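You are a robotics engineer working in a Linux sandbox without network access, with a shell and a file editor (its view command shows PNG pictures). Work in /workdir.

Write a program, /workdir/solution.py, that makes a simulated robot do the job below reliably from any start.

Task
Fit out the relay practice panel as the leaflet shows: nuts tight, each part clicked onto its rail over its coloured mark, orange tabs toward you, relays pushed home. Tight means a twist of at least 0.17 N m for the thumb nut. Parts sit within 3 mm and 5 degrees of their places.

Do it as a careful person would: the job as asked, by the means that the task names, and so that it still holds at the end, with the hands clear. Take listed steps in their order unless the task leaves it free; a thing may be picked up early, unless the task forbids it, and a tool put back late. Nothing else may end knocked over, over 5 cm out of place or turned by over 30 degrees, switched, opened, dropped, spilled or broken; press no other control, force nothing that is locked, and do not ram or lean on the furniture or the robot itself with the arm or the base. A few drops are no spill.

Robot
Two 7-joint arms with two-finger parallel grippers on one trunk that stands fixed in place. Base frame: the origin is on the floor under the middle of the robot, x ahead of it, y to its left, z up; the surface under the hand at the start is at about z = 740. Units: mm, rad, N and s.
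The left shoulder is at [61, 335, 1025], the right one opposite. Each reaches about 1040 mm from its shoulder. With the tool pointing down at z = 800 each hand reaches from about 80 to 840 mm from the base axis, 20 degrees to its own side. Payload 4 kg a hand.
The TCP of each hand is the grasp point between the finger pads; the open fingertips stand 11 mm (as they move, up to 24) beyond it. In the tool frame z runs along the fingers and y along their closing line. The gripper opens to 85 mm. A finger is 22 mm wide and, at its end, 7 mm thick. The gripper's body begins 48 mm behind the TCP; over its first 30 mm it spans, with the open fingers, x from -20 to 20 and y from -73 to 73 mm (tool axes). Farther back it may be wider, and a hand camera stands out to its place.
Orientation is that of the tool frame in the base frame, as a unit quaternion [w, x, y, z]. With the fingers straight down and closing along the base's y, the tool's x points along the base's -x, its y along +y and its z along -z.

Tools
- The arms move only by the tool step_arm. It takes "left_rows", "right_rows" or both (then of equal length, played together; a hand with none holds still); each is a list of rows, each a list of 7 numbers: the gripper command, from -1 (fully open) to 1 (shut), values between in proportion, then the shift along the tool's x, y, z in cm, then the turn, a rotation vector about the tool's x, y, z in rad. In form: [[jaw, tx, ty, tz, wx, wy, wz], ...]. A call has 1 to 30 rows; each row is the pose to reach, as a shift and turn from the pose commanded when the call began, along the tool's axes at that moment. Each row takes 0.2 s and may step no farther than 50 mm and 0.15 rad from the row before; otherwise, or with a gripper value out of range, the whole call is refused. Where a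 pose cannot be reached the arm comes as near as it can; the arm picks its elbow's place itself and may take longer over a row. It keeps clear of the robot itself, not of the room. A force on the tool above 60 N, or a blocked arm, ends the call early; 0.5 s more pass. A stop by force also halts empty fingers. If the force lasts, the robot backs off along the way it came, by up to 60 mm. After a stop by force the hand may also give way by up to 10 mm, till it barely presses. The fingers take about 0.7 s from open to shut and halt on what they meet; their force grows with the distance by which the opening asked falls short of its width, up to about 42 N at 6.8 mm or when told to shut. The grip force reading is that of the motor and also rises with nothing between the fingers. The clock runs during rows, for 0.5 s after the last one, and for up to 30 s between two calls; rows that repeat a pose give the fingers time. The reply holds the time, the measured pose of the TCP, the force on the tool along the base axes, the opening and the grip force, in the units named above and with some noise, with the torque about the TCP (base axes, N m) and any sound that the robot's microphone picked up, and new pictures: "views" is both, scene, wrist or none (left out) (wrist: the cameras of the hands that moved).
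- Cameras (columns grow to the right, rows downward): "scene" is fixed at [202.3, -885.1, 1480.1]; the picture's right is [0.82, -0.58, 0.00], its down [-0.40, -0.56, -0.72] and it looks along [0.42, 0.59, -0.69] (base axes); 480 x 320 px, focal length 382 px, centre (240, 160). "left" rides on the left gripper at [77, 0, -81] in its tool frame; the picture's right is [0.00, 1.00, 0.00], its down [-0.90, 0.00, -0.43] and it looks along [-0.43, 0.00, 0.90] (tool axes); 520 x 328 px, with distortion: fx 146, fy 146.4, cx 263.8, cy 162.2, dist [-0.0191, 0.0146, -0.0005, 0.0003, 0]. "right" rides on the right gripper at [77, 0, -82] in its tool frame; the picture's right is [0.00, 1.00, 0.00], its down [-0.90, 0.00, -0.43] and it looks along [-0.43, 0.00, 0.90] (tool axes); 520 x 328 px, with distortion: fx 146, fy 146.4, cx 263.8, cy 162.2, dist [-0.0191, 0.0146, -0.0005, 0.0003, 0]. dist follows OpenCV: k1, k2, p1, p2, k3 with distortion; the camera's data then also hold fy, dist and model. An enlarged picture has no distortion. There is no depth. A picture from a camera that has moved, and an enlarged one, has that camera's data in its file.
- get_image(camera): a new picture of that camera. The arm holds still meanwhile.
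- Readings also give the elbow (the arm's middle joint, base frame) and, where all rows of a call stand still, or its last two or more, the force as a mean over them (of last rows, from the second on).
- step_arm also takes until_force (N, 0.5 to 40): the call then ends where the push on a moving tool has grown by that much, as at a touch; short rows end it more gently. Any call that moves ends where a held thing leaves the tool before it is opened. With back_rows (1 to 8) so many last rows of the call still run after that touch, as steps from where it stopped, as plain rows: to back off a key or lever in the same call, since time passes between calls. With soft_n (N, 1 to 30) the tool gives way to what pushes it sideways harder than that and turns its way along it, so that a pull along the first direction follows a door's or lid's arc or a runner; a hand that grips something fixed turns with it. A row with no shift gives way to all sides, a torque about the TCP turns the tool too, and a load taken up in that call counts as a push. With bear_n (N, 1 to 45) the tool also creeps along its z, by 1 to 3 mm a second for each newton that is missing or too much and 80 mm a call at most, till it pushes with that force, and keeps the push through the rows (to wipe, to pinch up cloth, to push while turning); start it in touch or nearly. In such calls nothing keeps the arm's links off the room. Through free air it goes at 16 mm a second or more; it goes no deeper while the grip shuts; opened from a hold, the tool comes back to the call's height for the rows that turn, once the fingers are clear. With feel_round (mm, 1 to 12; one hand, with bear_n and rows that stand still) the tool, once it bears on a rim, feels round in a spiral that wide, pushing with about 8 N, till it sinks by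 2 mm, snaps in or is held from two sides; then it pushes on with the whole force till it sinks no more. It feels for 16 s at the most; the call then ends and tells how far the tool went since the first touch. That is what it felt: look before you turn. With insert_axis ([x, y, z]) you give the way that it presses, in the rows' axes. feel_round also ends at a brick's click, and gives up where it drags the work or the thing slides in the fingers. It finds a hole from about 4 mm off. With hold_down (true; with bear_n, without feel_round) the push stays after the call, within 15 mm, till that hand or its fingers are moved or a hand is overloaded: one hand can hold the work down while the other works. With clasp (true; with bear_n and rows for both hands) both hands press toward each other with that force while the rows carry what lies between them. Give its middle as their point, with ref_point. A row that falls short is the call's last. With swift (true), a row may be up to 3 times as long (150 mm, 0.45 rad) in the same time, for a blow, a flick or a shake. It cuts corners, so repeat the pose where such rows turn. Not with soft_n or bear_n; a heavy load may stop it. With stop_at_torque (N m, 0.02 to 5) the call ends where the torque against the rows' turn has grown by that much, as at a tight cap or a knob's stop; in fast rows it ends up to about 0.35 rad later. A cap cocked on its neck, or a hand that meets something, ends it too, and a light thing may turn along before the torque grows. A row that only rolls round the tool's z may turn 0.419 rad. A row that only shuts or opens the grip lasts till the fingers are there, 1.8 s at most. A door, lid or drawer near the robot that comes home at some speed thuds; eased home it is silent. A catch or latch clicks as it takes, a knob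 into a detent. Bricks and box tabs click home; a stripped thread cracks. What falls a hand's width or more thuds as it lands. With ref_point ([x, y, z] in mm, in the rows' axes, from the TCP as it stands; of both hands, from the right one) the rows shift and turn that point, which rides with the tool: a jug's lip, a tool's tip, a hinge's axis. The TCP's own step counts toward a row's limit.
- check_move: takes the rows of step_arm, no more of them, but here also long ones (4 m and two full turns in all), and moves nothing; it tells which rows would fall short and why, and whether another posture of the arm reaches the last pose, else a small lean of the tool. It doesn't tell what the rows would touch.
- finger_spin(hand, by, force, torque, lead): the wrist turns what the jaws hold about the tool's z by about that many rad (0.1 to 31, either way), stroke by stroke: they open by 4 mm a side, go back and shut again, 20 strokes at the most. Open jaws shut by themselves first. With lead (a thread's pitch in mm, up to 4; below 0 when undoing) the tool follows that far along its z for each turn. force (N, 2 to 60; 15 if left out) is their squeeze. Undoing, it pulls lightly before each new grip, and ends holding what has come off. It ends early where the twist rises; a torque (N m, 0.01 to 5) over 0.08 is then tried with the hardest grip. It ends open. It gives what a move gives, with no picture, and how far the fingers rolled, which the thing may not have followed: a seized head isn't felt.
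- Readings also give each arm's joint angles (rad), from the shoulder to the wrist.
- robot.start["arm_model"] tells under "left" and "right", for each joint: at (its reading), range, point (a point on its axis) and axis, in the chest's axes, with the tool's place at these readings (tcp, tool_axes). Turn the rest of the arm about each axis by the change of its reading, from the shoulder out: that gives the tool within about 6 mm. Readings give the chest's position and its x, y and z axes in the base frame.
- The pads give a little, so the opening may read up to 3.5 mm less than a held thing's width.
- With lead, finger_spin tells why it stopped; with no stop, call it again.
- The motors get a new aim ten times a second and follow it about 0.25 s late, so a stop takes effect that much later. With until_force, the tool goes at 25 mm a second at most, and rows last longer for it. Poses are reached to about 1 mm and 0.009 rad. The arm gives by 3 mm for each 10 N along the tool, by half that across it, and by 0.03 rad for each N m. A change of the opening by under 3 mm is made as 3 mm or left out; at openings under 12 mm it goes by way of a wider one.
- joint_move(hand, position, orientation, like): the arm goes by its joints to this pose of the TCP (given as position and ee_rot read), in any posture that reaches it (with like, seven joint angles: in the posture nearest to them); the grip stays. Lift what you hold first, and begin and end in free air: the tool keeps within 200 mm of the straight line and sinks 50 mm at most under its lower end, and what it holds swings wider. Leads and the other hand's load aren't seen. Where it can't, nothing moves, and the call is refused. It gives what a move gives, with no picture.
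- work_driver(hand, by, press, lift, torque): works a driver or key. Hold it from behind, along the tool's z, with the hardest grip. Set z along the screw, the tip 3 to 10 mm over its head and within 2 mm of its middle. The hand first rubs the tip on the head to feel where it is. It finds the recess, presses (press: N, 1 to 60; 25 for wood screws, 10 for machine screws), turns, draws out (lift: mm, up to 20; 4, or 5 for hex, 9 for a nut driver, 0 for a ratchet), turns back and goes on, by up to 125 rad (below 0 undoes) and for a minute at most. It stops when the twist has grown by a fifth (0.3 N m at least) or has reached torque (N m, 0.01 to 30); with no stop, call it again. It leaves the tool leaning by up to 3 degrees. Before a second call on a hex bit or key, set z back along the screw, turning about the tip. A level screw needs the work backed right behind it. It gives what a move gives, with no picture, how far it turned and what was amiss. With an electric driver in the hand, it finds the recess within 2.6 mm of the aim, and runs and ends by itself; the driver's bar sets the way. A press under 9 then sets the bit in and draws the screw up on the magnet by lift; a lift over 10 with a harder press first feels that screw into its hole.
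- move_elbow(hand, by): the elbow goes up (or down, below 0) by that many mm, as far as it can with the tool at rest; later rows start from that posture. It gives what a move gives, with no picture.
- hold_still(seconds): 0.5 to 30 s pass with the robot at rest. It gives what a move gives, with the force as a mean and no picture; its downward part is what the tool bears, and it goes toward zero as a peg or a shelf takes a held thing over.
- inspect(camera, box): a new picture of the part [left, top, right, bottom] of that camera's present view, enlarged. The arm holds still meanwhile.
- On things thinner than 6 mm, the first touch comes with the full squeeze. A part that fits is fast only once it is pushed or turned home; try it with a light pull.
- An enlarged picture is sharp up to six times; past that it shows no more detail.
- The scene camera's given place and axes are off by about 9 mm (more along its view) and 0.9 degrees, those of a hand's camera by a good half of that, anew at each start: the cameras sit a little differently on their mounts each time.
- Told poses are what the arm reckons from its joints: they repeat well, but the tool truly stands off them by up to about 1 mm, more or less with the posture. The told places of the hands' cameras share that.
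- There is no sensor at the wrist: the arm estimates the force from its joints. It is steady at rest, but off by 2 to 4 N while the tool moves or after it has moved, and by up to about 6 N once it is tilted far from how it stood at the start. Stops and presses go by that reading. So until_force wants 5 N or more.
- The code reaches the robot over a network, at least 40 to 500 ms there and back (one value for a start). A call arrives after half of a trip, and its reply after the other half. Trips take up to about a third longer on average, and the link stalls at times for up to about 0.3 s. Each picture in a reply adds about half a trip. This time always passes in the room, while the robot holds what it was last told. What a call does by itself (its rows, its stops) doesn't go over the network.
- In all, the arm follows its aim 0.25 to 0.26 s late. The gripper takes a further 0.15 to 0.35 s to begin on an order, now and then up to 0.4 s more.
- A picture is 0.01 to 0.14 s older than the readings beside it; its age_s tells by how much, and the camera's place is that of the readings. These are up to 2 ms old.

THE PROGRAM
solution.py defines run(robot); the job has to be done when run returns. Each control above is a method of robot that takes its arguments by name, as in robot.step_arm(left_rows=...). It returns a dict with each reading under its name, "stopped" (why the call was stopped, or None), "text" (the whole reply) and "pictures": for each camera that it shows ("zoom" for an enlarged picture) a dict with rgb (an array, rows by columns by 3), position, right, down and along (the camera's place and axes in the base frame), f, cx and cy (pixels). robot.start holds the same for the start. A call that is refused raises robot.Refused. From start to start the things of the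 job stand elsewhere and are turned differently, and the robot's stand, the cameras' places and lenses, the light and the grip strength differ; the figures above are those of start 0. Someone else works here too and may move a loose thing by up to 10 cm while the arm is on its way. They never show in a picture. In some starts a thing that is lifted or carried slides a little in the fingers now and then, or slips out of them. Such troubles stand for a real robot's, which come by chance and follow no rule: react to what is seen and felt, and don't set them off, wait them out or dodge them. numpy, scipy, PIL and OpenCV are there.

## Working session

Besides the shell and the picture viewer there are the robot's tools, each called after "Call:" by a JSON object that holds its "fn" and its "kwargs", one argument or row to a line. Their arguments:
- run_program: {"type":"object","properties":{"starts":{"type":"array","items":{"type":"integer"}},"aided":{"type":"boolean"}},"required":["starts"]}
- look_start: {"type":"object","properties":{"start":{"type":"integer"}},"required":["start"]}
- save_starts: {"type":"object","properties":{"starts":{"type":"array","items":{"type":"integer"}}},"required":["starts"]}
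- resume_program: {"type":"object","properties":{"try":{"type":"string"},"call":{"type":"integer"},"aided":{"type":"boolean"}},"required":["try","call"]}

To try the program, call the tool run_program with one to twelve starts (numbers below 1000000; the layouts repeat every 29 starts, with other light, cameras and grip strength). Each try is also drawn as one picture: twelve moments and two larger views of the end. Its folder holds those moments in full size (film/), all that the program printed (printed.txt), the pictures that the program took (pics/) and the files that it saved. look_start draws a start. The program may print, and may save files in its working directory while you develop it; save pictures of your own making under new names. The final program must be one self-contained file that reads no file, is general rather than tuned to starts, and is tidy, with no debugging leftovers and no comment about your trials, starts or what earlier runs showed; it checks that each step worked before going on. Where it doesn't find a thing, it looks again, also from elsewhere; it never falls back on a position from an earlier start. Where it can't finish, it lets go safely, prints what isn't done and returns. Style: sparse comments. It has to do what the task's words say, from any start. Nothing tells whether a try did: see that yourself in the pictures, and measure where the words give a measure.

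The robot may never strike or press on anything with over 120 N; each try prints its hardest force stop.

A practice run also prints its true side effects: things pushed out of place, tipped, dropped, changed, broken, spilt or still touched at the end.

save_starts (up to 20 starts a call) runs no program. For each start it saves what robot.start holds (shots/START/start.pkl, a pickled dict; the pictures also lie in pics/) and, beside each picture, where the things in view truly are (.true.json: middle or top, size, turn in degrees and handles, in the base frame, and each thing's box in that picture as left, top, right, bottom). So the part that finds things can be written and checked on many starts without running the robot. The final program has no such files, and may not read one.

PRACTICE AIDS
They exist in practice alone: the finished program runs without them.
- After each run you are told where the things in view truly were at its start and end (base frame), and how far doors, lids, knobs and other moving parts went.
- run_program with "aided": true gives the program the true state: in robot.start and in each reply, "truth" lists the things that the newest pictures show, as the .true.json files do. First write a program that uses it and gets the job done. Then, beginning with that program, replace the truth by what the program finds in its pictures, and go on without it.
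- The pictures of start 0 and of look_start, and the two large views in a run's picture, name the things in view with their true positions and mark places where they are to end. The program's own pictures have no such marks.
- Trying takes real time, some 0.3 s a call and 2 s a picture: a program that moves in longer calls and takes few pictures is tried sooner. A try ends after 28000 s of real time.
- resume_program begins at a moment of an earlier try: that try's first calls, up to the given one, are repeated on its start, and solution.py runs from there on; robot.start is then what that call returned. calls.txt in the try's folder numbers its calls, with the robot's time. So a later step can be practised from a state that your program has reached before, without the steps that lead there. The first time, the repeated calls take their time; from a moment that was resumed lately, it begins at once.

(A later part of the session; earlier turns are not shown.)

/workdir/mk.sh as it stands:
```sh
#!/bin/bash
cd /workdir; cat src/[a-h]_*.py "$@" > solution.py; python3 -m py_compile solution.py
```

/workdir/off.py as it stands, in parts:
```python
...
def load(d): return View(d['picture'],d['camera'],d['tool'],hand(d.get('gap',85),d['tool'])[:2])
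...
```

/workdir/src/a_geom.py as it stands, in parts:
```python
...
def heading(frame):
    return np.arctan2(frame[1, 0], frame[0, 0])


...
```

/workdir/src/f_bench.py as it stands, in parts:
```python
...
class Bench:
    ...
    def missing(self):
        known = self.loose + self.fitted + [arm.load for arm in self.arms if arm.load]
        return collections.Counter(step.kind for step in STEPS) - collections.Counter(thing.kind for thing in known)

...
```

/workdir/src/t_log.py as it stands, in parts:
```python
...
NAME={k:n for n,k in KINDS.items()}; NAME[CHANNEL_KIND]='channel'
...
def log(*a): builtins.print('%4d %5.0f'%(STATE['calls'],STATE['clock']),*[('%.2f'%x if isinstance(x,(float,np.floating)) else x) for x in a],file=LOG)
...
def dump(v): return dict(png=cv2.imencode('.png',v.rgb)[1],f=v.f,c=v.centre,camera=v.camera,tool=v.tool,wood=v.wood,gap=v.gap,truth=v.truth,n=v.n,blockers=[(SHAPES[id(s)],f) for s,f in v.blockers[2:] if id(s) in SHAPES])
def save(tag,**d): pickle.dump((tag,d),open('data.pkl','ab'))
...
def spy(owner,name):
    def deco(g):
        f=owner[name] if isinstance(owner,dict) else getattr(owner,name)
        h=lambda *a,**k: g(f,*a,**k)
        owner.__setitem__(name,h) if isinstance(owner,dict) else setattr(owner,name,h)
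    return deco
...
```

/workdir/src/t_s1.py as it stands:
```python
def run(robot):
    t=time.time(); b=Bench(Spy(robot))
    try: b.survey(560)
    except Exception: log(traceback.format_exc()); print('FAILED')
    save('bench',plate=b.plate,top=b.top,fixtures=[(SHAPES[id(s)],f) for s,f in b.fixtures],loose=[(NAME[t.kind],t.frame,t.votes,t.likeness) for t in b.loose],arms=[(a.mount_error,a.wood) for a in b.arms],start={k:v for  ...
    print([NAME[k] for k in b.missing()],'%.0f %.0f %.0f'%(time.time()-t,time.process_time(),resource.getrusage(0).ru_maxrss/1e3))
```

Call:
{"fn": "run_program", "kwargs": {
  "starts": [9],
  "aided": true
}}

```text
start 9: the program ran to its end; ended at 254 s after 157 calls; force stops 0; side effects: none; picture: runs/018_start9/film.png
truly, at the start (base frame, mm): perforated plate middle [430.0, 74.0, 760.0], turned -169.0 degrees; mounting rail middle [417.0, 250.0, 760.0], turned -2.0 degrees; mounting rail middle [420.0, 320.0, 760.0], turned -2.0 degrees; thumb nut middle [590.0, 530.0, 749.0], turned -153.0 degrees; thumb nut middle [361.0, 478.0, 749.0], turned -18.0 degrees; thumb nut middle [246.0, 137.0, 749.0], turned -119.0 degrees; thumb nut middle [398.0, 409.0, 749.0], turned -50.0 degrees; wide black relay base middle [312.0, -248.0, 754.0], turned 171.0 degrees; narrow black relay base middle [349.0, -130.0, 751.0], turned 65.0 degrees; grey relay base middle [425.0, -457.0, 754.0], turned -179.0 degrees; blue relay base middle [251.0, -253.0, 751.0], turned 14.0 degrees; circuit breaker middle [483.0, 391.0, 778.0], turned -95.0 degrees; earth bar middle [583.0, 260.0, 748.0], turned 172.0 degrees; grey terminal block middle [703.0, -314.0, 746.0], turned -128.0 degrees; blue terminal block middle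 [258.0, -137.0, 746.0], turned 65.0 degrees; red terminal block middle [590.0, -214.0, 746.0], turned -52.0 degrees
truly, at the end (base frame, mm): perforated plate middle [430.0, 74.0, 760.0], turned -169.0 degrees; mounting rail middle [417.0, 250.0, 760.0], turned -2.0 degrees; mounting rail middle [420.0, 320.0, 760.0], turned -2.0 degrees; thumb nut middle [590.0, 530.0, 749.0], turned -153.0 degrees; thumb nut middle [361.0, 478.0, 749.0], turned -18.0 degrees; thumb nut middle [246.0, 137.0, 749.0], turned -119.0 degrees; thumb nut middle [398.0, 409.0, 749.0], turned -50.0 degrees; wide black relay base middle [312.0, -248.0, 754.0], turned 171.0 degrees; narrow black relay base middle [349.0, -130.0, 751.0], turned 65.0 degrees; grey relay base middle [425.0, -457.0, 754.0], turned -179.0 degrees; blue relay base middle [251.0, -253.0, 751.0], turned 14.0 degrees; circuit breaker middle [483.0, 391.0, 778.0], turned -95.0 degrees; earth bar middle [583.0, 260.0, 748.0], turned 172.0 degrees; grey terminal block middle [703.0, -314.0, 746.0], turned -128.0 degrees; blue terminal block middle [258.0, -137.0, 746.0], turned 65.0 degrees; red terminal block middle [590.0, -214.0, 746.0], turned -52.0 degrees
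[] 221 83 261
```

```bash
cd /workdir; cat runs/018_start9/log.txt; python3 -c "
import pickle
f=open('runs/018_start9/data.pkl','rb'); t,d=pickle.load(f); t,d=pickle.load(f); print(d['views'][0]['truth'])"
```

```text
  59    59 mount [-6.2  0.1  7.2] [430.1  74.5 760.3] -168.84 0.60
  76    87 mount [-2.3 -1.7 -3.3] [429.4  74.8 760.5] -168.79 0.30
  76    87 identify [ 442. -238.] 1 -> channel 0.44 [ 446.  -238.6  745.5] [0.] 0.3s
  76    87 identify [ 442. -238.] 1 -> None 0.8s
  76    87 identify [404. 260.] 1 -> None 0.3s
  76    87 identify [404. 260.] 1 -> rail 0.55 [416.6 250.2 759.8] [0.] 0.4s
  76    87 identify [402. 320.] 1 -> None 0.1s
  76    87 identify [402. 320.] 1 -> rail 0.23 [419.9 320.6 759.8] [0.] 0.2s
  80   102 identify [592. 532.] 4 -> thumb nut 0.47 [589.8 530.  749. ] [0.] 1.5s
  84   108 identify [370. 476.] 13 -> thumb nut 0.46 [360.6 477.7 749. ] [0.] 3.9s
  88   115 identify [394. 412.] 4 -> thumb nut 0.40 [397.7 409.3 749. ] [0.] 2.3s
  92   122 identify [462. 400.] 13 -> circuit breaker 0.49 [482.8 391.1 778.3] [ 7.  -4.4] 4.1s
  96   133 identify [690. 282.] 13 -> None 6.4s
 100   147 identify [586. 274.] 4 -> earth bar 0.48 [583.6 260.  748. ] [0.] 1.5s
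 104   154 identify [252. 136.] 5 -> thumb nut 0.48 [246.3 137.9 749. ] [0.] 2.1s
 109   164 identify [ 330. -124.] 9 -> narrow black base 0.48 [ 349.9 -130.7  751.2] [ 0.7 -4.2] 2.8s
 113   171 identify [ 510. -132.] 13 -> clear relay 0.50 [ 514.1 -128.2  750.6] [ 1.4  1.1 -3.4 -3.4] 4.2s
 117   179 identify [ 266. -134.] 2 -> blue block 0.72 [ 258.1 -137.2  746. ] [0.] 0.8s
 121   186 identify [ 746. -164.] 13 -> None 6.5s
 125   197 identify [ 596. -216.] 1 -> red block 0.75 [ 591.1 -214.   746. ] [0.] 0.4s
 129   202 identify [ 312. -250.] 13 -> wide black base 0.49 [ 313.  -247.8  754.4] [ 1.  -2.2] 4.1s
 133   210 identify [ 256. -268.] 2 -> blue base 0.53 [ 251.6 -253.1  751.2] [ 0.8 -4.2] 0.8s
 137   215 identify [ 512. -318.] 13 -> clear relay 0.48 [ 515.2 -316.2  750.6] [ 0.9  0.8 -3.7 -3.9] 4.2s
 141   224 identify [ 706. -318.] 12 -> grey block 0.66 [ 703.  -313.8  746. ] [0.] 3.5s
 145   233 identify [ 324. -334.] 12 -> grey block 0.72 [ 316.  -339.7  746. ] [0.] 3.5s
 149   240 identify [ 312. -406.] 3 -> amber relay 0.39 [ 310.  -404.5  750.6] [ 0.6  0.5 -1.8 -1.8] 1.7s
 153   246 identify [ 428. -458.] 12 -> grey base 0.64 [ 425.4 -457.5  754.4] [-1.  -2.2] 3.5s
 157   253 identify [ 548. -466.] 13 -> timer 0.74 [ 521.9 -462.6  750.7] [ 6.3 -3.3 -3.  -3.2] 4.4s
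[{'name': 'perforated plate', 'centre': [430.0, 74.0, 760.0], 'size': [250.0, 200.0, 40.0], 'yaw': -169.0, 'tilt': 0, 'foot_top_z': [740.0, 780.0]}, {'name': 'mounting rail', 'centre': [417.0, 250.0, 760.0], 'size': [236.0, 35.0, 8.0], 'yaw': -2.0, 'tilt': 0, 'foot_top_z': [756.0, 763.0]}, {'name': 'mounting rail', 'centre': [420.0, 320.0, 760.0], 'size': [236.0, 35.0, 8.0], 'yaw': -2.0, 'tilt': 0, 'foot_top_z': [756.0, 763.0]}, {'name': 'thumb nut', 'centre': [590.0, 530.0, 749.0], 'size': [24.0, 24.0, 18.0], 'yaw': -153.0, 'tilt': 0, 'foot_top_z': [740.0, 758.0]}, {'name': 'thumb nut', 'centre': [361.0, 478.0, 749.0], 'size': [24.0, 24.0, 18.0], 'yaw': -18.0, 'tilt': 0, 'foot_top_z': [740.0, 758.0]}, {'name': 'thumb nut', 'centre': [246.0, 137.0, 749.0], 'size': [24.0, 24.0, 18.0], 'yaw': -119.0, 'tilt': 0, 'foot_top_z': [740.0, 758.0]}, {'name': 'thumb nut', 'centre': [398.0, 409.0, 749.0], 'size': [24.0, 24.0, 18.0], 'yaw': -50.0, 'tilt': 0, 'foot_top_z': [740.0, 758.0]}, {'name': 'wide black relay base', 'centre': [312.0, -248.0, 754.0], 'size': [30.0, 80.0, 29.0], 'yaw': 171.0, 'tilt': 0, 'foot_top_z': [740.0, 769.0]}, {'name': 'narrow black relay base', 'centre': [349.0, -130.0, 751.0], 'size': [23.0, 80.0, 29.0], 'yaw': 65.0, 'tilt': 90, 'foot_top_z': [740.0, 763.0]}, {'name': 'grey relay base', 'centre': [425.0, -457.0, 754.0], 'size': [30.0, 80.0, 29.0], 'yaw': -179.0, 'tilt': 0, 'foot_top_z': [740.0, 769.0]}, {'name': 'blue relay base', 'centre': [251.0, -253.0, 751.0], 'size': [23.0, 80.0, 29.0], 'yaw': 14.0, 'tilt': 90, 'foot_top_z': [740.0, 763.0]}, {'name': 'circuit breaker', 'centre': [483.0, 391.0, 778.0], 'size': [18.0, 80.0, 77.0], 'yaw': -95.0, 'tilt': 0, 'foot_top_z': [740.0, 817.0]}, {'name': 'earth bar', 'centre': [583.0, 260.0, 748.0], 'size': [16.0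, 56.0, 38.0], 'yaw': 172.0, 'tilt': 90, 'foot_top_z': [740.0, 756.0]}, {'name': 'grey terminal block', 'centre': [703.0, -314.0, 746.0], 'size': [12.0, 50.0, 46.0], 'yaw': -128.0, 'tilt': 90, 'foot_top_z': [740.0, 752.0]}, {'name': 'blue terminal block', 'centre': [258.0, -137.0, 746.0], 'size': [12.0, 50.0, 46.0], 'yaw': 65.0, 'tilt': 90, 'foot_top_z': [740.0, 752.0]}, {'name': 'red terminal block', 'centre': [590.0, -214.0, 746.0], 'size': [12.0, 50.0, 46.0], 'yaw': -52.0, 'tilt': 90, 'foot_top_z': [740.0, 752.0]}]
```

```bash
cd /workdir; cat >> src/t_log.py <<'EOF'
@spy(Bench,'take_stock')
def _(f,b,views,*a):
    save('stock',views=[dump(v) for v in views]); f(b,views,*a); log('stock: missing',[NAME[k] for k in b.missing()])
@spy(Bench,'sweep')
def _(f,b,*a):
    r=f(b,*a); save('sweep',views=[dump(v) for v in sum(r.values(),[])]); return r
@spy(globals(),'search_plate')
def _(f,v,*a):
    r=f(v,*a); save('search_plate',views=[dump(v)]); log('search_plate',r[0][:3,3],np.degrees(heading(r[0])),r[1]); return r
EOF
./mk.sh src/t_log.py src/t_s1.py
```

```text
(no output)
```

Call:
{"fn": "run_program", "kwargs": {
  "starts": [0,3,4,5,6,7,8,10,11,15,20,26],
  "aided": true
}}

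```text
start 0: the program ran to its end; ended at 312 s after 167 calls; force stops 0; side effects: none; picture: runs/019_start0/film.png
truly, at the start (base frame, mm): perforated plate middle [524.0, -74.0, 760.0], turned 12.0 degrees; mounting rail middle [597.0, 98.0, 760.0], turned -2.0 degrees; mounting rail middle [600.0, 167.0, 760.0], turned -2.0 degrees; thumb nut middle [516.0, 390.0, 749.0], turned 127.0 degrees; thumb nut middle [548.0, 307.0, 749.0], turned 28.0 degrees; thumb nut middle [699.0, 19.0, 749.0], turned -180.0 degrees; thumb nut middle [479.0, 271.0, 749.0], turned 16.0 degrees; wide black relay base middle [746.0, -584.0, 754.0], turned -25.0 degrees; narrow black relay base middle [743.0, -59.0, 751.0], turned -164.0 degrees; grey relay base middle [493.0, -503.0, 754.0], turned 59.0 degrees; blue relay base middle [443.0, -403.0, 751.0], turned 127.0 degrees; circuit breaker middle [664.0, 266.0, 778.0], turned -80.0 degrees; earth bar middle [691.0, 349.0, 748.0], turned -58.0 degrees; grey terminal block middle [471.0, -297.0, 746.0], turned 85.0 degrees; blue terminal block middle [823.0, -378.0, 746.0], turned -180.0 degrees; red terminal block middle [673.0, -307.0, 746.0], turned 82.0 degrees
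truly, at the end (base frame, mm): perforated plate middle [524.0, -74.0, 760.0], turned 12.0 degrees; mounting rail middle [597.0, 98.0, 760.0], turned -2.0 degrees; mounting rail middle [600.0, 167.0, 760.0], turned -2.0 degrees; thumb nut middle [516.0, 390.0, 749.0], turned 127.0 degrees; thumb nut middle [548.0, 307.0, 749.0], turned 28.0 degrees; thumb nut middle [699.0, 19.0, 749.0], turned -180.0 degrees; thumb nut middle [479.0, 271.0, 749.0], turned 16.0 degrees; wide black relay base middle [746.0, -584.0, 754.0], turned -25.0 degrees; narrow black relay base middle [743.0, -59.0, 751.0], turned -164.0 degrees; grey relay base middle [493.0, -503.0, 754.0], turned 59.0 degrees; blue relay base middle [443.0, -403.0, 751.0], turned 127.0 degrees; circuit breaker middle [664.0, 266.0, 778.0], turned -80.0 degrees; earth bar middle [691.0, 349.0, 748.0], turned -58.0 degrees; grey terminal block middle [471.0, -297.0, 746.0], turned 85.0 degrees; blue terminal block middle [823.0, -378.0, 746.0], turned -180.0 degrees; red terminal block middle [673.0, -307.0, 746.0], turned 82.0 degrees
[] 642 112 262

start 3: the program ran to its end; ended at 349 s after 162 calls; force stops 0; side effects: none; picture: runs/019_start3/film.png
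truly, at the start (base frame, mm): perforated plate middle [505.0, -6.0, 760.0], turned -94.0 degrees; mounting rail middle [492.0, 203.0, 760.0], turned -9.0 degrees; mounting rail middle [503.0, 272.0, 760.0], turned -9.0 degrees; thumb nut middle [334.0, 420.0, 749.0], turned -169.0 degrees; thumb nut middle [317.0, 522.0, 749.0], turned 29.0 degrees; thumb nut middle [352.0, 277.0, 749.0], turned -157.0 degrees; thumb nut middle [504.0, 432.0, 749.0], turned 41.0 degrees; wide black relay base middle [346.0, -129.0, 754.0], turned -15.0 degrees; narrow black relay base middle [568.0, -202.0, 751.0], turned 108.0 degrees; grey relay base middle [388.0, -468.0, 754.0], turned 149.0 degrees; blue relay base middle [420.0, -224.0, 751.0], turned -176.0 degrees; circuit breaker middle [534.0, 350.0, 778.0], turned -88.0 degrees; earth bar middle [598.0, 410.0, 748.0], turned -92.0 degrees; grey terminal block middle [635.0, -186.0, 746.0], turned -29.0 degrees; blue terminal block middle [552.0, -475.0, 746.0], turned 11.0 degrees; red terminal block middle [395.0, -331.0, 746.0], turned -14.0 degrees
truly, at the end (base frame, mm): perforated plate middle [505.0, -6.0, 760.0], turned -94.0 degrees; mounting rail middle [492.0, 203.0, 760.0], turned -9.0 degrees; mounting rail middle [503.0, 272.0, 760.0], turned -9.0 degrees; thumb nut middle [334.0, 420.0, 749.0], turned -169.0 degrees; thumb nut middle [317.0, 522.0, 749.0], turned 29.0 degrees; thumb nut middle [352.0, 277.0, 749.0], turned -157.0 degrees; thumb nut middle [504.0, 432.0, 749.0], turned 41.0 degrees; wide black relay base middle [346.0, -129.0, 754.0], turned -15.0 degrees; narrow black relay base middle [568.0, -202.0, 751.0], turned 108.0 degrees; grey relay base middle [388.0, -468.0, 754.0],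 turned 149.0 degrees; blue relay base middle [420.0, -224.0, 751.0], turned -176.0 degrees; circuit breaker middle [534.0, 350.0, 778.0], turned -88.0 degrees; earth bar middle [598.0, 410.0, 748.0], turned -92.0 degrees; grey terminal block middle [635.0, -186.0, 746.0], turned -29.0 degrees; blue terminal block middle [552.0, -475.0, 746.0], turned 11.0 degrees; red terminal block middle [395.0, -331.0, 746.0], turned -14.0 degrees
['timer'] 622 104 262

start 4: the program ran to its end; ended at 286 s after 163 calls; force stops 0; side effects: none; picture: runs/019_start4/film.png
truly, at the start (base frame, mm): perforated plate middle [480.0, 90.0, 760.0], turned -90.0 degrees; mounting rail middle [498.0, 300.0, 760.0], turned 2.0 degrees; mounting rail middle [496.0, 370.0, 760.0], turned 2.0 degrees; thumb nut middle [368.0, 248.0, 749.0], turned 77.0 degrees; thumb nut middle [682.0, 340.0, 749.0], turned 56.0 degrees; thumb nut middle [425.0, 542.0, 749.0], turned 160.0 degrees; thumb nut middle [294.0, 492.0, 749.0], turned 41.0 degrees; wide black relay base middle [392.0, -416.0, 754.0], turned -160.0 degrees; narrow black relay base middle [414.0, -99.0, 751.0], turned 144.0 degrees; grey relay base middle [384.0, -302.0, 754.0], turned -81.0 degrees; blue relay base middle [618.0, -198.0, 751.0], turned -69.0 degrees; circuit breaker middle [562.0, 467.0, 778.0], turned -100.0 degrees; earth bar middle [447.0, 464.0, 748.0], turned 72.0 degrees; grey terminal block middle [338.0, -124.0, 746.0], turned -3.0 degrees; blue terminal block middle [330.0, -201.0, 746.0], turned 179.0 degrees; red terminal block middle [304.0, -289.0, 746.0], turned -17.0 degrees
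truly, at the end (base frame, mm): perforated plate middle [480.0, 90.0, 760.0], turned -90.0 degrees; mounting rail middle [498.0, 300.0, 760.0], turned 2.0 degrees; mounting rail middle [496.0, 370.0, 760.0], turned 2.0 degrees; thumb nut middle [368.0, 248.0, 749.0], turned 77.0 degrees; thumb nut middle [682.0, 340.0, 749.0], turned 56.0 degrees; thumb nut middle [425.0, 542.0, 749.0], turned 160.0 degrees; thumb nut middle [294.0, 492.0, 749.0], turned 41.0 degrees; wide black relay base middle [392.0, -416.0, 754.0], turned -160.0 degrees; narrow black relay base middle [414.0, -99.0, 751.0], turned 144.0 degrees; grey relay base middle [384.0, -302.0, 754.0], turned -81.0 degrees; blue relay base middle [618.0, -198.0, 751.0], turned -69.0 degrees; circuit breaker middle [562.0, 467.0, 778.0], turned -100.0 degrees; earth bar middle [447.0, 464.0, 748.0], turned 72.0 degrees; grey terminal block middle [338.0, -124.0, 746.0], turned -3.0 degrees; blue terminal block middle [330.0, -201.0, 746.0], turned 179.0 degrees; red terminal block middle [304.0, -289.0, 746.0], turned -17.0 degrees
[] 612 103 262

start 5: the program ran to its end; ended at 240 s after 151 calls; force stops 0; side effects: none; picture: runs/019_start5/film.png
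truly, at the start (base frame, mm): perforated plate middle [478.0, -25.0, 760.0], turned -89.0 degrees; mounting rail middle [478.0, 179.0, 760.0], turned -12.0 degrees; mounting rail middle [493.0, 247.0, 760.0], turned -12.0 degrees; thumb nut middle [691.0, 303.0, 749.0], turned 153.0 degrees; thumb nut middle [462.0, 454.0, 749.0], turned -170.0 degrees; thumb nut middle [521.0, 508.0, 749.0], turned -77.0 degrees; thumb nut middle [314.0, 219.0, 749.0], turned 24.0 degrees; wide black relay base middle [323.0, -107.0, 754.0], turned 162.0 degrees; narrow black relay base middle [307.0, 78.0, 751.0], turned -32.0 degrees; grey relay base middle [322.0, -384.0, 754.0], turned -3.0 degrees; blue relay base middle [343.0, -504.0, 751.0], turned 164.0 degrees; circuit breaker middle [593.0, 378.0, 778.0], turned -104.0 degrees; earth bar middle [357.0, 499.0, 748.0], turned 94.0 degrees; grey terminal block middle [572.0, -323.0, 746.0], turned 49.0 degrees; blue terminal block middle [400.0, -397.0, 746.0], turned 24.0 degrees; red terminal block middle [368.0, -204.0, 746.0], turned -167.0 degrees
truly, at the end (base frame, mm): perforated plate middle [478.0, -25.0, 760.0], turned -89.0 degrees; mounting rail middle [478.0, 179.0, 760.0], turned -12.0 degrees; mounting rail middle [493.0, 247.0, 760.0], turned -12.0 degrees; thumb nut middle [691.0, 303.0, 749.0], turned 153.0 degrees; thumb nut middle [462.0, 454.0, 749.0], turned -170.0 degrees; thumb nut middle [521.0, 508.0, 749.0], turned -77.0 degrees; thumb nut middle [314.0, 219.0, 749.0], turned 24.0 degrees; wide black relay base middle [323.0, -107.0, 754.0], turned 162.0 degrees; narrow black relay base middle [307.0, 78.0, 751.0], turned -32.0 degrees; grey relay base middle [322.0, -384.0, 754.0],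 turned -3.0 degrees; blue relay base middle [343.0, -504.0, 751.0], turned 164.0 degrees; circuit breaker middle [593.0, 378.0, 778.0], turned -104.0 degrees; earth bar middle [357.0, 499.0, 748.0], turned 94.0 degrees; grey terminal block middle [572.0, -323.0, 746.0], turned 49.0 degrees; blue terminal block middle [400.0, -397.0, 746.0], turned 24.0 degrees; red terminal block middle [368.0, -204.0, 746.0], turned -167.0 degrees
['timer'] 521 83 262

start 6: the program ran to its end; ended at 309 s after 173 calls; force stops 0; side effects: none; picture: runs/019_start6/film.png
truly, at the start (base frame, mm): perforated plate middle [630.0, -101.0, 760.0], turned -87.0 degrees; mounting rail middle [635.0, 91.0, 760.0], turned -2.0 degrees; mounting rail middle [637.0, 161.0, 760.0], turned -2.0 degrees; thumb nut middle [797.0, 84.0, 749.0], turned -72.0 degrees; thumb nut middle [608.0, 443.0, 749.0], turned 48.0 degrees; thumb nut middle [505.0, 246.0, 749.0], turned 10.0 degrees; thumb nut middle [490.0, 13.0, 749.0], turned -11.0 degrees; wide black relay base middle [479.0, -192.0, 754.0], turned 17.0 degrees; narrow black relay base middle [519.0, -280.0, 754.0], turned -102.0 degrees; grey relay base middle [649.0, -579.0, 754.0], turned -146.0 degrees; blue relay base middle [538.0, -338.0, 754.0], turned -74.0 degrees; circuit breaker middle [649.0, 284.0, 778.0], turned -60.0 degrees; earth bar middle [743.0, 282.0, 748.0], turned -137.0 degrees; grey terminal block middle [743.0, -288.0, 746.0], turned -57.0 degrees; blue terminal block middle [790.0, -367.0, 746.0], turned -113.0 degrees; red terminal block middle [566.0, -441.0, 746.0], turned 131.0 degrees
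truly, at the end (base frame, mm): perforated plate middle [630.0, -101.0, 760.0], turned -87.0 degrees; mounting rail middle [635.0, 91.0, 760.0], turned -2.0 degrees; mounting rail middle [637.0, 161.0, 760.0], turned -2.0 degrees; thumb nut middle [797.0, 84.0, 749.0], turned -72.0 degrees; thumb nut middle [608.0, 443.0, 749.0], turned 48.0 degrees; thumb nut middle [505.0, 246.0, 749.0], turned 10.0 degrees; thumb nut middle [490.0, 13.0, 749.0], turned -11.0 degrees; wide black relay base middle [479.0, -192.0, 754.0], turned 17.0 degrees; narrow black relay base middle [519.0, -280.0, 754.0], turned -102.0 degrees; grey relay base middle [649.0, -579.0, 754.0], turned -146.0 degrees; blue relay base middle [538.0, -338.0, 754.0], turned -74.0 degrees; circuit breaker middle [649.0, 284.0, 778.0], turned -60.0 degrees; earth bar middle [743.0, 282.0, 748.0], turned -137.0 degrees; grey terminal block middle [743.0, -288.0, 746.0], turned -57.0 degrees; blue terminal block middle [790.0, -367.0, 746.0], turned -113.0 degrees; red terminal block middle [566.0, -441.0, 746.0], turned 131.0 degrees
[] 668 126 262

start 7: the program ran to its end; ended at 240 s after 151 calls; force stops 0; side effects: none; picture: runs/019_start7/film.png
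truly, at the start (base frame, mm): perforated plate middle [584.0, 78.0, 760.0], turned 98.0 degrees; mounting rail middle [539.0, 298.0, 760.0], turned 6.0 degrees; mounting rail middle [531.0, 367.0, 760.0], turned 6.0 degrees; thumb nut middle [411.0, 563.0, 749.0], turned -125.0 degrees; thumb nut middle [471.0, 454.0, 749.0], turned -5.0 degrees; thumb nut middle [605.0, 592.0, 749.0], turned 114.0 degrees; thumb nut middle [553.0, 611.0, 749.0], turned -44.0 degrees; wide black relay base middle [438.0, -419.0, 754.0], turned -101.0 degrees; narrow black relay base middle [398.0, -82.0, 751.0], turned -13.0 degrees; grey relay base middle [344.0, -196.0, 754.0], turned -1.0 degrees; blue relay base middle [406.0, 85.0, 751.0], turned -123.0 degrees; circuit breaker middle [582.0, 490.0, 778.0], turned -56.0 degrees; earth bar middle [677.0, 463.0, 748.0], turned -5.0 degrees; grey terminal block middle [424.0, 11.0, 746.0], turned 92.0 degrees; blue terminal block middle [745.0, -168.0, 746.0], turned -131.0 degrees; red terminal block middle [660.0, -246.0, 746.0], turned -170.0 degrees
truly, at the end (base frame, mm): perforated plate middle [584.0, 78.0, 760.0], turned 98.0 degrees; mounting rail middle [539.0, 298.0, 760.0], turned 6.0 degrees; mounting rail middle [531.0, 367.0, 760.0], turned 6.0 degrees; thumb nut middle [411.0, 563.0, 749.0], turned -125.0 degrees; thumb nut middle [471.0, 454.0, 749.0], turned -5.0 degrees; thumb nut middle [605.0, 592.0, 749.0], turned 114.0 degrees; thumb nut middle [553.0, 611.0, 749.0], turned -44.0 degrees; wide black relay base middle [438.0, -419.0, 754.0], turned -101.0 degrees; narrow black relay base middle [398.0, -82.0, 751.0], turned -13.0 degrees; grey relay base middle [344.0, -196.0, 754.0], turned -1.0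 degrees; blue relay base middle [406.0, 85.0, 751.0], turned -123.0 degrees; circuit breaker middle [582.0, 490.0, 778.0], turned -56.0 degrees; earth bar middle [677.0, 463.0, 748.0], turned -5.0 degrees; grey terminal block middle [424.0, 11.0, 746.0], turned 92.0 degrees; blue terminal block middle [745.0, -168.0, 746.0], turned -131.0 degrees; red terminal block middle [660.0, -246.0, 746.0], turned -170.0 degrees
[] 482 74 262

start 8: the program ran to its end; ended at 305 s after 165 calls; force stops 0; side effects: none; picture: runs/019_start8/film.png
truly, at the start (base frame, mm): perforated plate middle [447.0, -76.0, 760.0], turned -178.0 degrees; mounting rail middle [471.0, 114.0, 760.0], turned 21.0 degrees; mounting rail middle [445.0, 179.0, 760.0], turned 21.0 degrees; thumb nut middle [420.0, 375.0, 749.0], turned 78.0 degrees; thumb nut middle [468.0, 372.0, 749.0], turned 171.0 degrees; thumb nut middle [294.0, 186.0, 749.0], turned 59.0 degrees; thumb nut middle [484.0, 438.0, 749.0], turned -97.0 degrees; wide black relay base middle [339.0, -506.0, 754.0], turned 86.0 degrees; narrow black relay base middle [593.0, -478.0, 751.0], turned -4.0 degrees; grey relay base middle [352.0, -237.0, 754.0], turned -116.0 degrees; blue relay base middle [415.0, -376.0, 751.0], turned 158.0 degrees; circuit breaker middle [449.0, 276.0, 778.0], turned -91.0 degrees; earth bar middle [671.0, 203.0, 748.0], turned 113.0 degrees; grey terminal block middle [625.0, -146.0, 746.0], turned 99.0 degrees; blue terminal block middle [331.0, -348.0, 746.0], turned -51.0 degrees; red terminal block middle [661.0, -539.0, 746.0], turned -176.0 degrees
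truly, at the end (base frame, mm): perforated plate middle [447.0, -76.0, 760.0], turned -178.0 degrees; mounting rail middle [471.0, 114.0, 760.0], turned 21.0 degrees; mounting rail middle [445.0, 179.0, 760.0], turned 21.0 degrees; thumb nut middle [420.0, 375.0, 749.0], turned 78.0 degrees; thumb nut middle [468.0, 372.0, 749.0], turned 171.0 degrees; thumb nut middle [294.0, 186.0, 749.0], turned 59.0 degrees; thumb nut middle [484.0, 438.0, 749.0], turned -97.0 degrees; wide black relay base middle [339.0, -506.0, 754.0], turned 86.0 degrees; narrow black relay base middle [593.0, -478.0, 751.0], turned -4.0 degrees; grey relay base middle [352.0, -237.0, 754.0], turned -116.0 degrees; blue relay base middle [415.0, -376.0, 751.0], turned 158.0 degrees; circuit breaker middle [449.0, 276.0, 778.0], turned -91.0 degrees; earth bar middle [671.0, 203.0, 748.0], turned 113.0 degrees; grey terminal block middle [625.0, -146.0, 746.0], turned 99.0 degrees; blue terminal block middle [331.0, -348.0, 746.0], turned -51.0 degrees; red terminal block middle [661.0, -539.0, 746.0], turned -176.0 degrees
[] 623 105 262

start 10: the program ran to its end; ended at 246 s after 152 calls; force stops 0; side effects: none; picture: runs/019_start10/film.png
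truly, at the start (base frame, mm): perforated plate middle [530.0, 90.0, 760.0], turned -90.0 degrees; mounting rail middle [556.0, 271.0, 760.0], turned 4.0 degrees; mounting rail middle [551.0, 341.0, 760.0], turned 4.0 degrees; thumb nut middle [415.0, 604.0, 749.0], turned -38.0 degrees; thumb nut middle [387.0, 386.0, 749.0], turned 148.0 degrees; thumb nut middle [543.0, 582.0, 749.0], turned 142.0 degrees; thumb nut middle [606.0, 413.0, 749.0], turned 70.0 degrees; wide black relay base middle [723.0, -340.0, 754.0], turned 53.0 degrees; narrow black relay base middle [367.0, 6.0, 751.0], turned -19.0 degrees; grey relay base middle [391.0, -280.0, 754.0], turned -104.0 degrees; blue relay base middle [449.0, -181.0, 751.0], turned -72.0 degrees; circuit breaker middle [610.0, 483.0, 778.0], turned -63.0 degrees; earth bar middle [487.0, 477.0, 748.0], turned -170.0 degrees; grey terminal block middle [625.0, -163.0, 746.0], turned -158.0 degrees; blue terminal block middle [709.0, -178.0, 746.0], turned -21.0 degrees; red terminal block middle [397.0, -393.0, 746.0], turned -79.0 degrees
truly, at the end (base frame, mm): perforated plate middle [530.0, 90.0, 760.0], turned -90.0 degrees; mounting rail middle [556.0, 271.0, 760.0], turned 4.0 degrees; mounting rail middle [551.0, 341.0, 760.0], turned 4.0 degrees; thumb nut middle [415.0, 604.0, 749.0], turned -38.0 degrees; thumb nut middle [387.0, 386.0, 749.0], turned 148.0 degrees; thumb nut middle [543.0, 582.0, 749.0], turned 142.0 degrees; thumb nut middle [606.0, 413.0, 749.0], turned 70.0 degrees; wide black relay base middle [723.0, -340.0, 754.0], turned 53.0 degrees; narrow black relay base middle [367.0, 6.0, 751.0], turned -19.0 degrees; grey relay base middle [391.0, -280.0, 754.0], turned -104.0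 degrees; blue relay base middle [449.0, -181.0, 751.0], turned -72.0 degrees; circuit breaker middle [610.0, 483.0, 778.0], turned -63.0 degrees; earth bar middle [487.0, 477.0, 748.0], turned -170.0 degrees; grey terminal block middle [625.0, -163.0, 746.0], turned -158.0 degrees; blue terminal block middle [709.0, -178.0, 746.0], turned -21.0 degrees; red terminal block middle [397.0, -393.0, 746.0], turned -79.0 degrees
['timer'] 523 82 262

start 11: the program ran to its end; ended at 253 s after 158 calls; force stops 0; side effects: none; picture: runs/019_start11/film.png
truly, at the start (base frame, mm): perforated plate middle [599.0, -7.0, 760.0], turned -10.0 degrees; mounting rail middle [561.0, 205.0, 760.0], turned 5.0 degrees; mounting rail middle [556.0, 274.0, 760.0], turned 5.0 degrees; thumb nut middle [566.0, 414.0, 749.0], turned -141.0 degrees; thumb nut middle [486.0, 510.0, 749.0], turned 103.0 degrees; thumb nut middle [402.0, 275.0, 749.0], turned 104.0 degrees; thumb nut middle [399.0, 123.0, 749.0], turned 111.0 degrees; wide black relay base middle [465.0, -381.0, 754.0], turned 30.0 degrees; narrow black relay base middle [404.0, -118.0, 751.0], turned 15.0 degrees; grey relay base middle [478.0, -485.0, 754.0], turned -154.0 degrees; blue relay base middle [396.0, -436.0, 751.0], turned -4.0 degrees; circuit breaker middle [708.0, 334.0, 778.0], turned -79.0 degrees; earth bar middle [483.0, 430.0, 748.0], turned -149.0 degrees; grey terminal block middle [680.0, -335.0, 746.0], turned -125.0 degrees; blue terminal block middle [682.0, -496.0, 746.0], turned -160.0 degrees; red terminal block middle [814.0, -241.0, 746.0], turned 1.0 degrees
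truly, at the end (base frame, mm): perforated plate middle [599.0, -7.0, 760.0], turned -10.0 degrees; mounting rail middle [561.0, 205.0, 760.0], turned 5.0 degrees; mounting rail middle [556.0, 274.0, 760.0], turned 5.0 degrees; thumb nut middle [566.0, 414.0, 749.0], turned -141.0 degrees; thumb nut middle [486.0, 510.0, 749.0], turned 103.0 degrees; thumb nut middle [402.0, 275.0, 749.0], turned 104.0 degrees; thumb nut middle [399.0, 123.0, 749.0], turned 111.0 degrees; wide black relay base middle [465.0, -381.0, 754.0], turned 30.0 degrees; narrow black relay base middle [404.0, -118.0, 751.0], turned 15.0 degrees; grey relay base middle [478.0, -485.0, 754.0], turned -154.0 degrees; blue relay base middle [396.0, -436.0, 751.0], turned -4.0 degrees; circuit breaker middle [708.0, 334.0, 778.0], turned -79.0 degrees; earth bar middle [483.0, 430.0, 748.0], turned -149.0 degrees; grey terminal block middle [680.0, -335.0, 746.0], turned -125.0 degrees; blue terminal block middle [682.0, -496.0, 746.0], turned -160.0 degrees; red terminal block middle [814.0, -241.0, 746.0], turned 1.0 degrees
['timer'] 577 94 262

start 15: the program ran to its end; ended at 350 s after 186 calls; force stops 0; side effects: none; picture: runs/019_start15/film.png
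truly, at the start (base frame, mm): perforated plate middle [619.0, 74.0, 760.0], turned -178.0 degrees; mounting rail middle [592.0, 245.0, 760.0], turned 4.0 degrees; mounting rail middle [587.0, 315.0, 760.0], turned 4.0 degrees; thumb nut middle [648.0, 570.0, 749.0], turned -177.0 degrees; thumb nut middle [440.0, 210.0, 749.0], turned -63.0 degrees; thumb nut middle [443.0, 133.0, 749.0], turned 142.0 degrees; thumb nut middle [604.0, 399.0, 749.0], turned -23.0 degrees; wide black relay base middle [674.0, -274.0, 754.0], turned -89.0 degrees; narrow black relay base middle [480.0, -403.0, 751.0], turned -86.0 degrees; grey relay base middle [559.0, -451.0, 754.0], turned 7.0 degrees; blue relay base middle [445.0, -25.0, 751.0], turned 158.0 degrees; circuit breaker middle [529.0, 419.0, 778.0], turned -120.0 degrees; earth bar middle [412.0, 454.0, 748.0], turned -136.0 degrees; grey terminal block middle [717.0, -88.0, 746.0], turned 70.0 degrees; blue terminal block middle [507.0, -192.0, 746.0], turned 11.0 degrees; red terminal block middle [769.0, -218.0, 746.0], turned -106.0 degrees
truly, at the end (base frame, mm): perforated plate middle [619.0, 74.0, 760.0], turned -178.0 degrees; mounting rail middle [592.0, 245.0, 760.0], turned 4.0 degrees; mounting rail middle [587.0, 315.0, 760.0], turned 4.0 degrees; thumb nut middle [648.0, 570.0, 749.0], turned -177.0 degrees; thumb nut middle [440.0, 210.0, 749.0], turned -63.0 degrees; thumb nut middle [443.0, 133.0, 749.0], turned 142.0 degrees; thumb nut middle [604.0, 399.0, 749.0], turned -23.0 degrees; wide black relay base middle [674.0, -274.0, 754.0], turned -89.0 degrees; narrow black relay base middle [480.0, -403.0, 751.0], turned -86.0 degrees; grey relay base middle [559.0, -451.0, 754.0], turned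 7.0 degrees; blue relay base middle [445.0, -25.0, 751.0], turned 158.0 degrees; circuit breaker middle [529.0, 419.0, 778.0], turned -120.0 degrees; earth bar middle [412.0, 454.0, 748.0], turned -136.0 degrees; grey terminal block middle [717.0, -88.0, 746.0], turned 70.0 degrees; blue terminal block middle [507.0, -192.0, 746.0], turned 11.0 degrees; red terminal block middle [769.0, -218.0, 746.0], turned -106.0 degrees
['narrow black base', 'grey base'] 740 170 262

start 20: the program ran to its end; ended at 256 s after 166 calls; force stops 0; side effects: none; picture: runs/019_start20/film.png
truly, at the start (base frame, mm): perforated plate middle [669.0, -40.0, 760.0], turned 89.0 degrees; mounting rail middle [623.0, 143.0, 760.0], turned -3.0 degrees; mounting rail middle [627.0, 213.0, 760.0], turned -3.0 degrees; thumb nut middle [502.0, 376.0, 749.0], turned 22.0 degrees; thumb nut middle [818.0, 307.0, 749.0], turned 42.0 degrees; thumb nut middle [678.0, 408.0, 749.0], turned 96.0 degrees; thumb nut middle [477.0, 279.0, 749.0], turned 83.0 degrees; wide black relay base middle [660.0, -571.0, 754.0], turned -123.0 degrees; narrow black relay base middle [495.0, 1.0, 751.0], turned -144.0 degrees; grey relay base middle [508.0, -309.0, 754.0], turned 78.0 degrees; blue relay base middle [769.0, -550.0, 751.0], turned -17.0 degrees; circuit breaker middle [717.0, 300.0, 778.0], turned -115.0 degrees; earth bar middle [582.0, 321.0, 748.0], turned 161.0 degrees; grey terminal block middle [500.0, -415.0, 746.0], turned -166.0 degrees; blue terminal block middle [738.0, -303.0, 746.0], turned -173.0 degrees; red terminal block middle [821.0, -400.0, 746.0], turned 133.0 degrees
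truly, at the end (base frame, mm): perforated plate middle [669.0, -40.0, 760.0], turned 89.0 degrees; mounting rail middle [623.0, 143.0, 760.0], turned -3.0 degrees; mounting rail middle [627.0, 213.0, 760.0], turned -3.0 degrees; thumb nut middle [502.0, 376.0, 749.0], turned 22.0 degrees; thumb nut middle [818.0, 307.0, 749.0], turned 42.0 degrees; thumb nut middle [678.0, 408.0, 749.0], turned 96.0 degrees; thumb nut middle [477.0, 279.0, 749.0], turned 83.0 degrees; wide black relay base middle [660.0, -571.0, 754.0], turned -123.0 degrees; narrow black relay base middle [495.0, 1.0, 751.0], turned -144.0 degrees; grey relay base middle [508.0, -309.0, 754.0], turned 78.0 degrees; blue relay base middle [769.0, -550.0, 751.0], turned -17.0 degrees; circuit breaker middle [717.0, 300.0, 778.0], turned -115.0 degrees; earth bar middle [582.0, 321.0, 748.0], turned 161.0 degrees; grey terminal block middle [500.0, -415.0, 746.0], turned -166.0 degrees; blue terminal block middle [738.0, -303.0, 746.0], turned -173.0 degrees; red terminal block middle [821.0, -400.0, 746.0], turned 133.0 degrees
[] 603 107 262

start 26: the program ran to its end; ended at 289 s after 158 calls; force stops 0; side effects: none; picture: runs/019_start26/film.png
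truly, at the start (base frame, mm): perforated plate middle [361.0, 52.0, 760.0], turned 92.0 degrees; mounting rail middle [434.0, 262.0, 760.0], turned 1.0 degrees; mounting rail middle [434.0, 332.0, 760.0], turned 1.0 degrees; thumb nut middle [592.0, 331.0, 749.0], turned -104.0 degrees; thumb nut middle [604.0, 481.0, 749.0], turned -22.0 degrees; thumb nut middle [346.0, 469.0, 749.0], turned -161.0 degrees; thumb nut middle [264.0, 374.0, 749.0], turned -83.0 degrees; wide black relay base middle [294.0, -286.0, 754.0], turned -83.0 degrees; narrow black relay base middle [302.0, -185.0, 751.0], turned -134.0 degrees; grey relay base middle [581.0, -102.0, 754.0], turned 63.0 degrees; blue relay base middle [571.0, -217.0, 751.0], turned -180.0 degrees; circuit breaker middle [576.0, 419.0, 778.0], turned -76.0 degrees; earth bar middle [454.0, 448.0, 748.0], turned 118.0 degrees; grey terminal block middle [653.0, -215.0, 746.0], turned 179.0 degrees; blue terminal block middle [517.0, 133.0, 746.0], turned -150.0 degrees; red terminal block middle [448.0, -443.0, 746.0], turned -96.0 degrees
truly, at the end (base frame, mm): perforated plate middle [361.0, 52.0, 760.0], turned 92.0 degrees; mounting rail middle [434.0, 262.0, 760.0], turned 1.0 degrees; mounting rail middle [434.0, 332.0, 760.0], turned 1.0 degrees; thumb nut middle [592.0, 331.0, 749.0], turned -104.0 degrees; thumb nut middle [604.0, 481.0, 749.0], turned -22.0 degrees; thumb nut middle [346.0, 469.0, 749.0], turned -161.0 degrees; thumb nut middle [264.0, 374.0, 749.0], turned -83.0 degrees; wide black relay base middle [294.0, -286.0, 754.0], turned -83.0 degrees; narrow black relay base middle [302.0, -185.0, 751.0], turned -134.0 degrees; grey relay base middle [581.0, -102.0, 754.0],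 turned 63.0 degrees; blue relay base middle [571.0, -217.0, 751.0], turned -180.0 degrees; circuit breaker middle [576.0, 419.0, 778.0], turned -76.0 degrees; earth bar middle [454.0, 448.0, 748.0], turned 118.0 degrees; grey terminal block middle [653.0, -215.0, 746.0], turned 179.0 degrees; blue terminal block middle [517.0, 133.0, 746.0], turned -150.0 degrees; red terminal block middle [448.0, -443.0, 746.0], turned -96.0 degrees
[] 633 111 262
```

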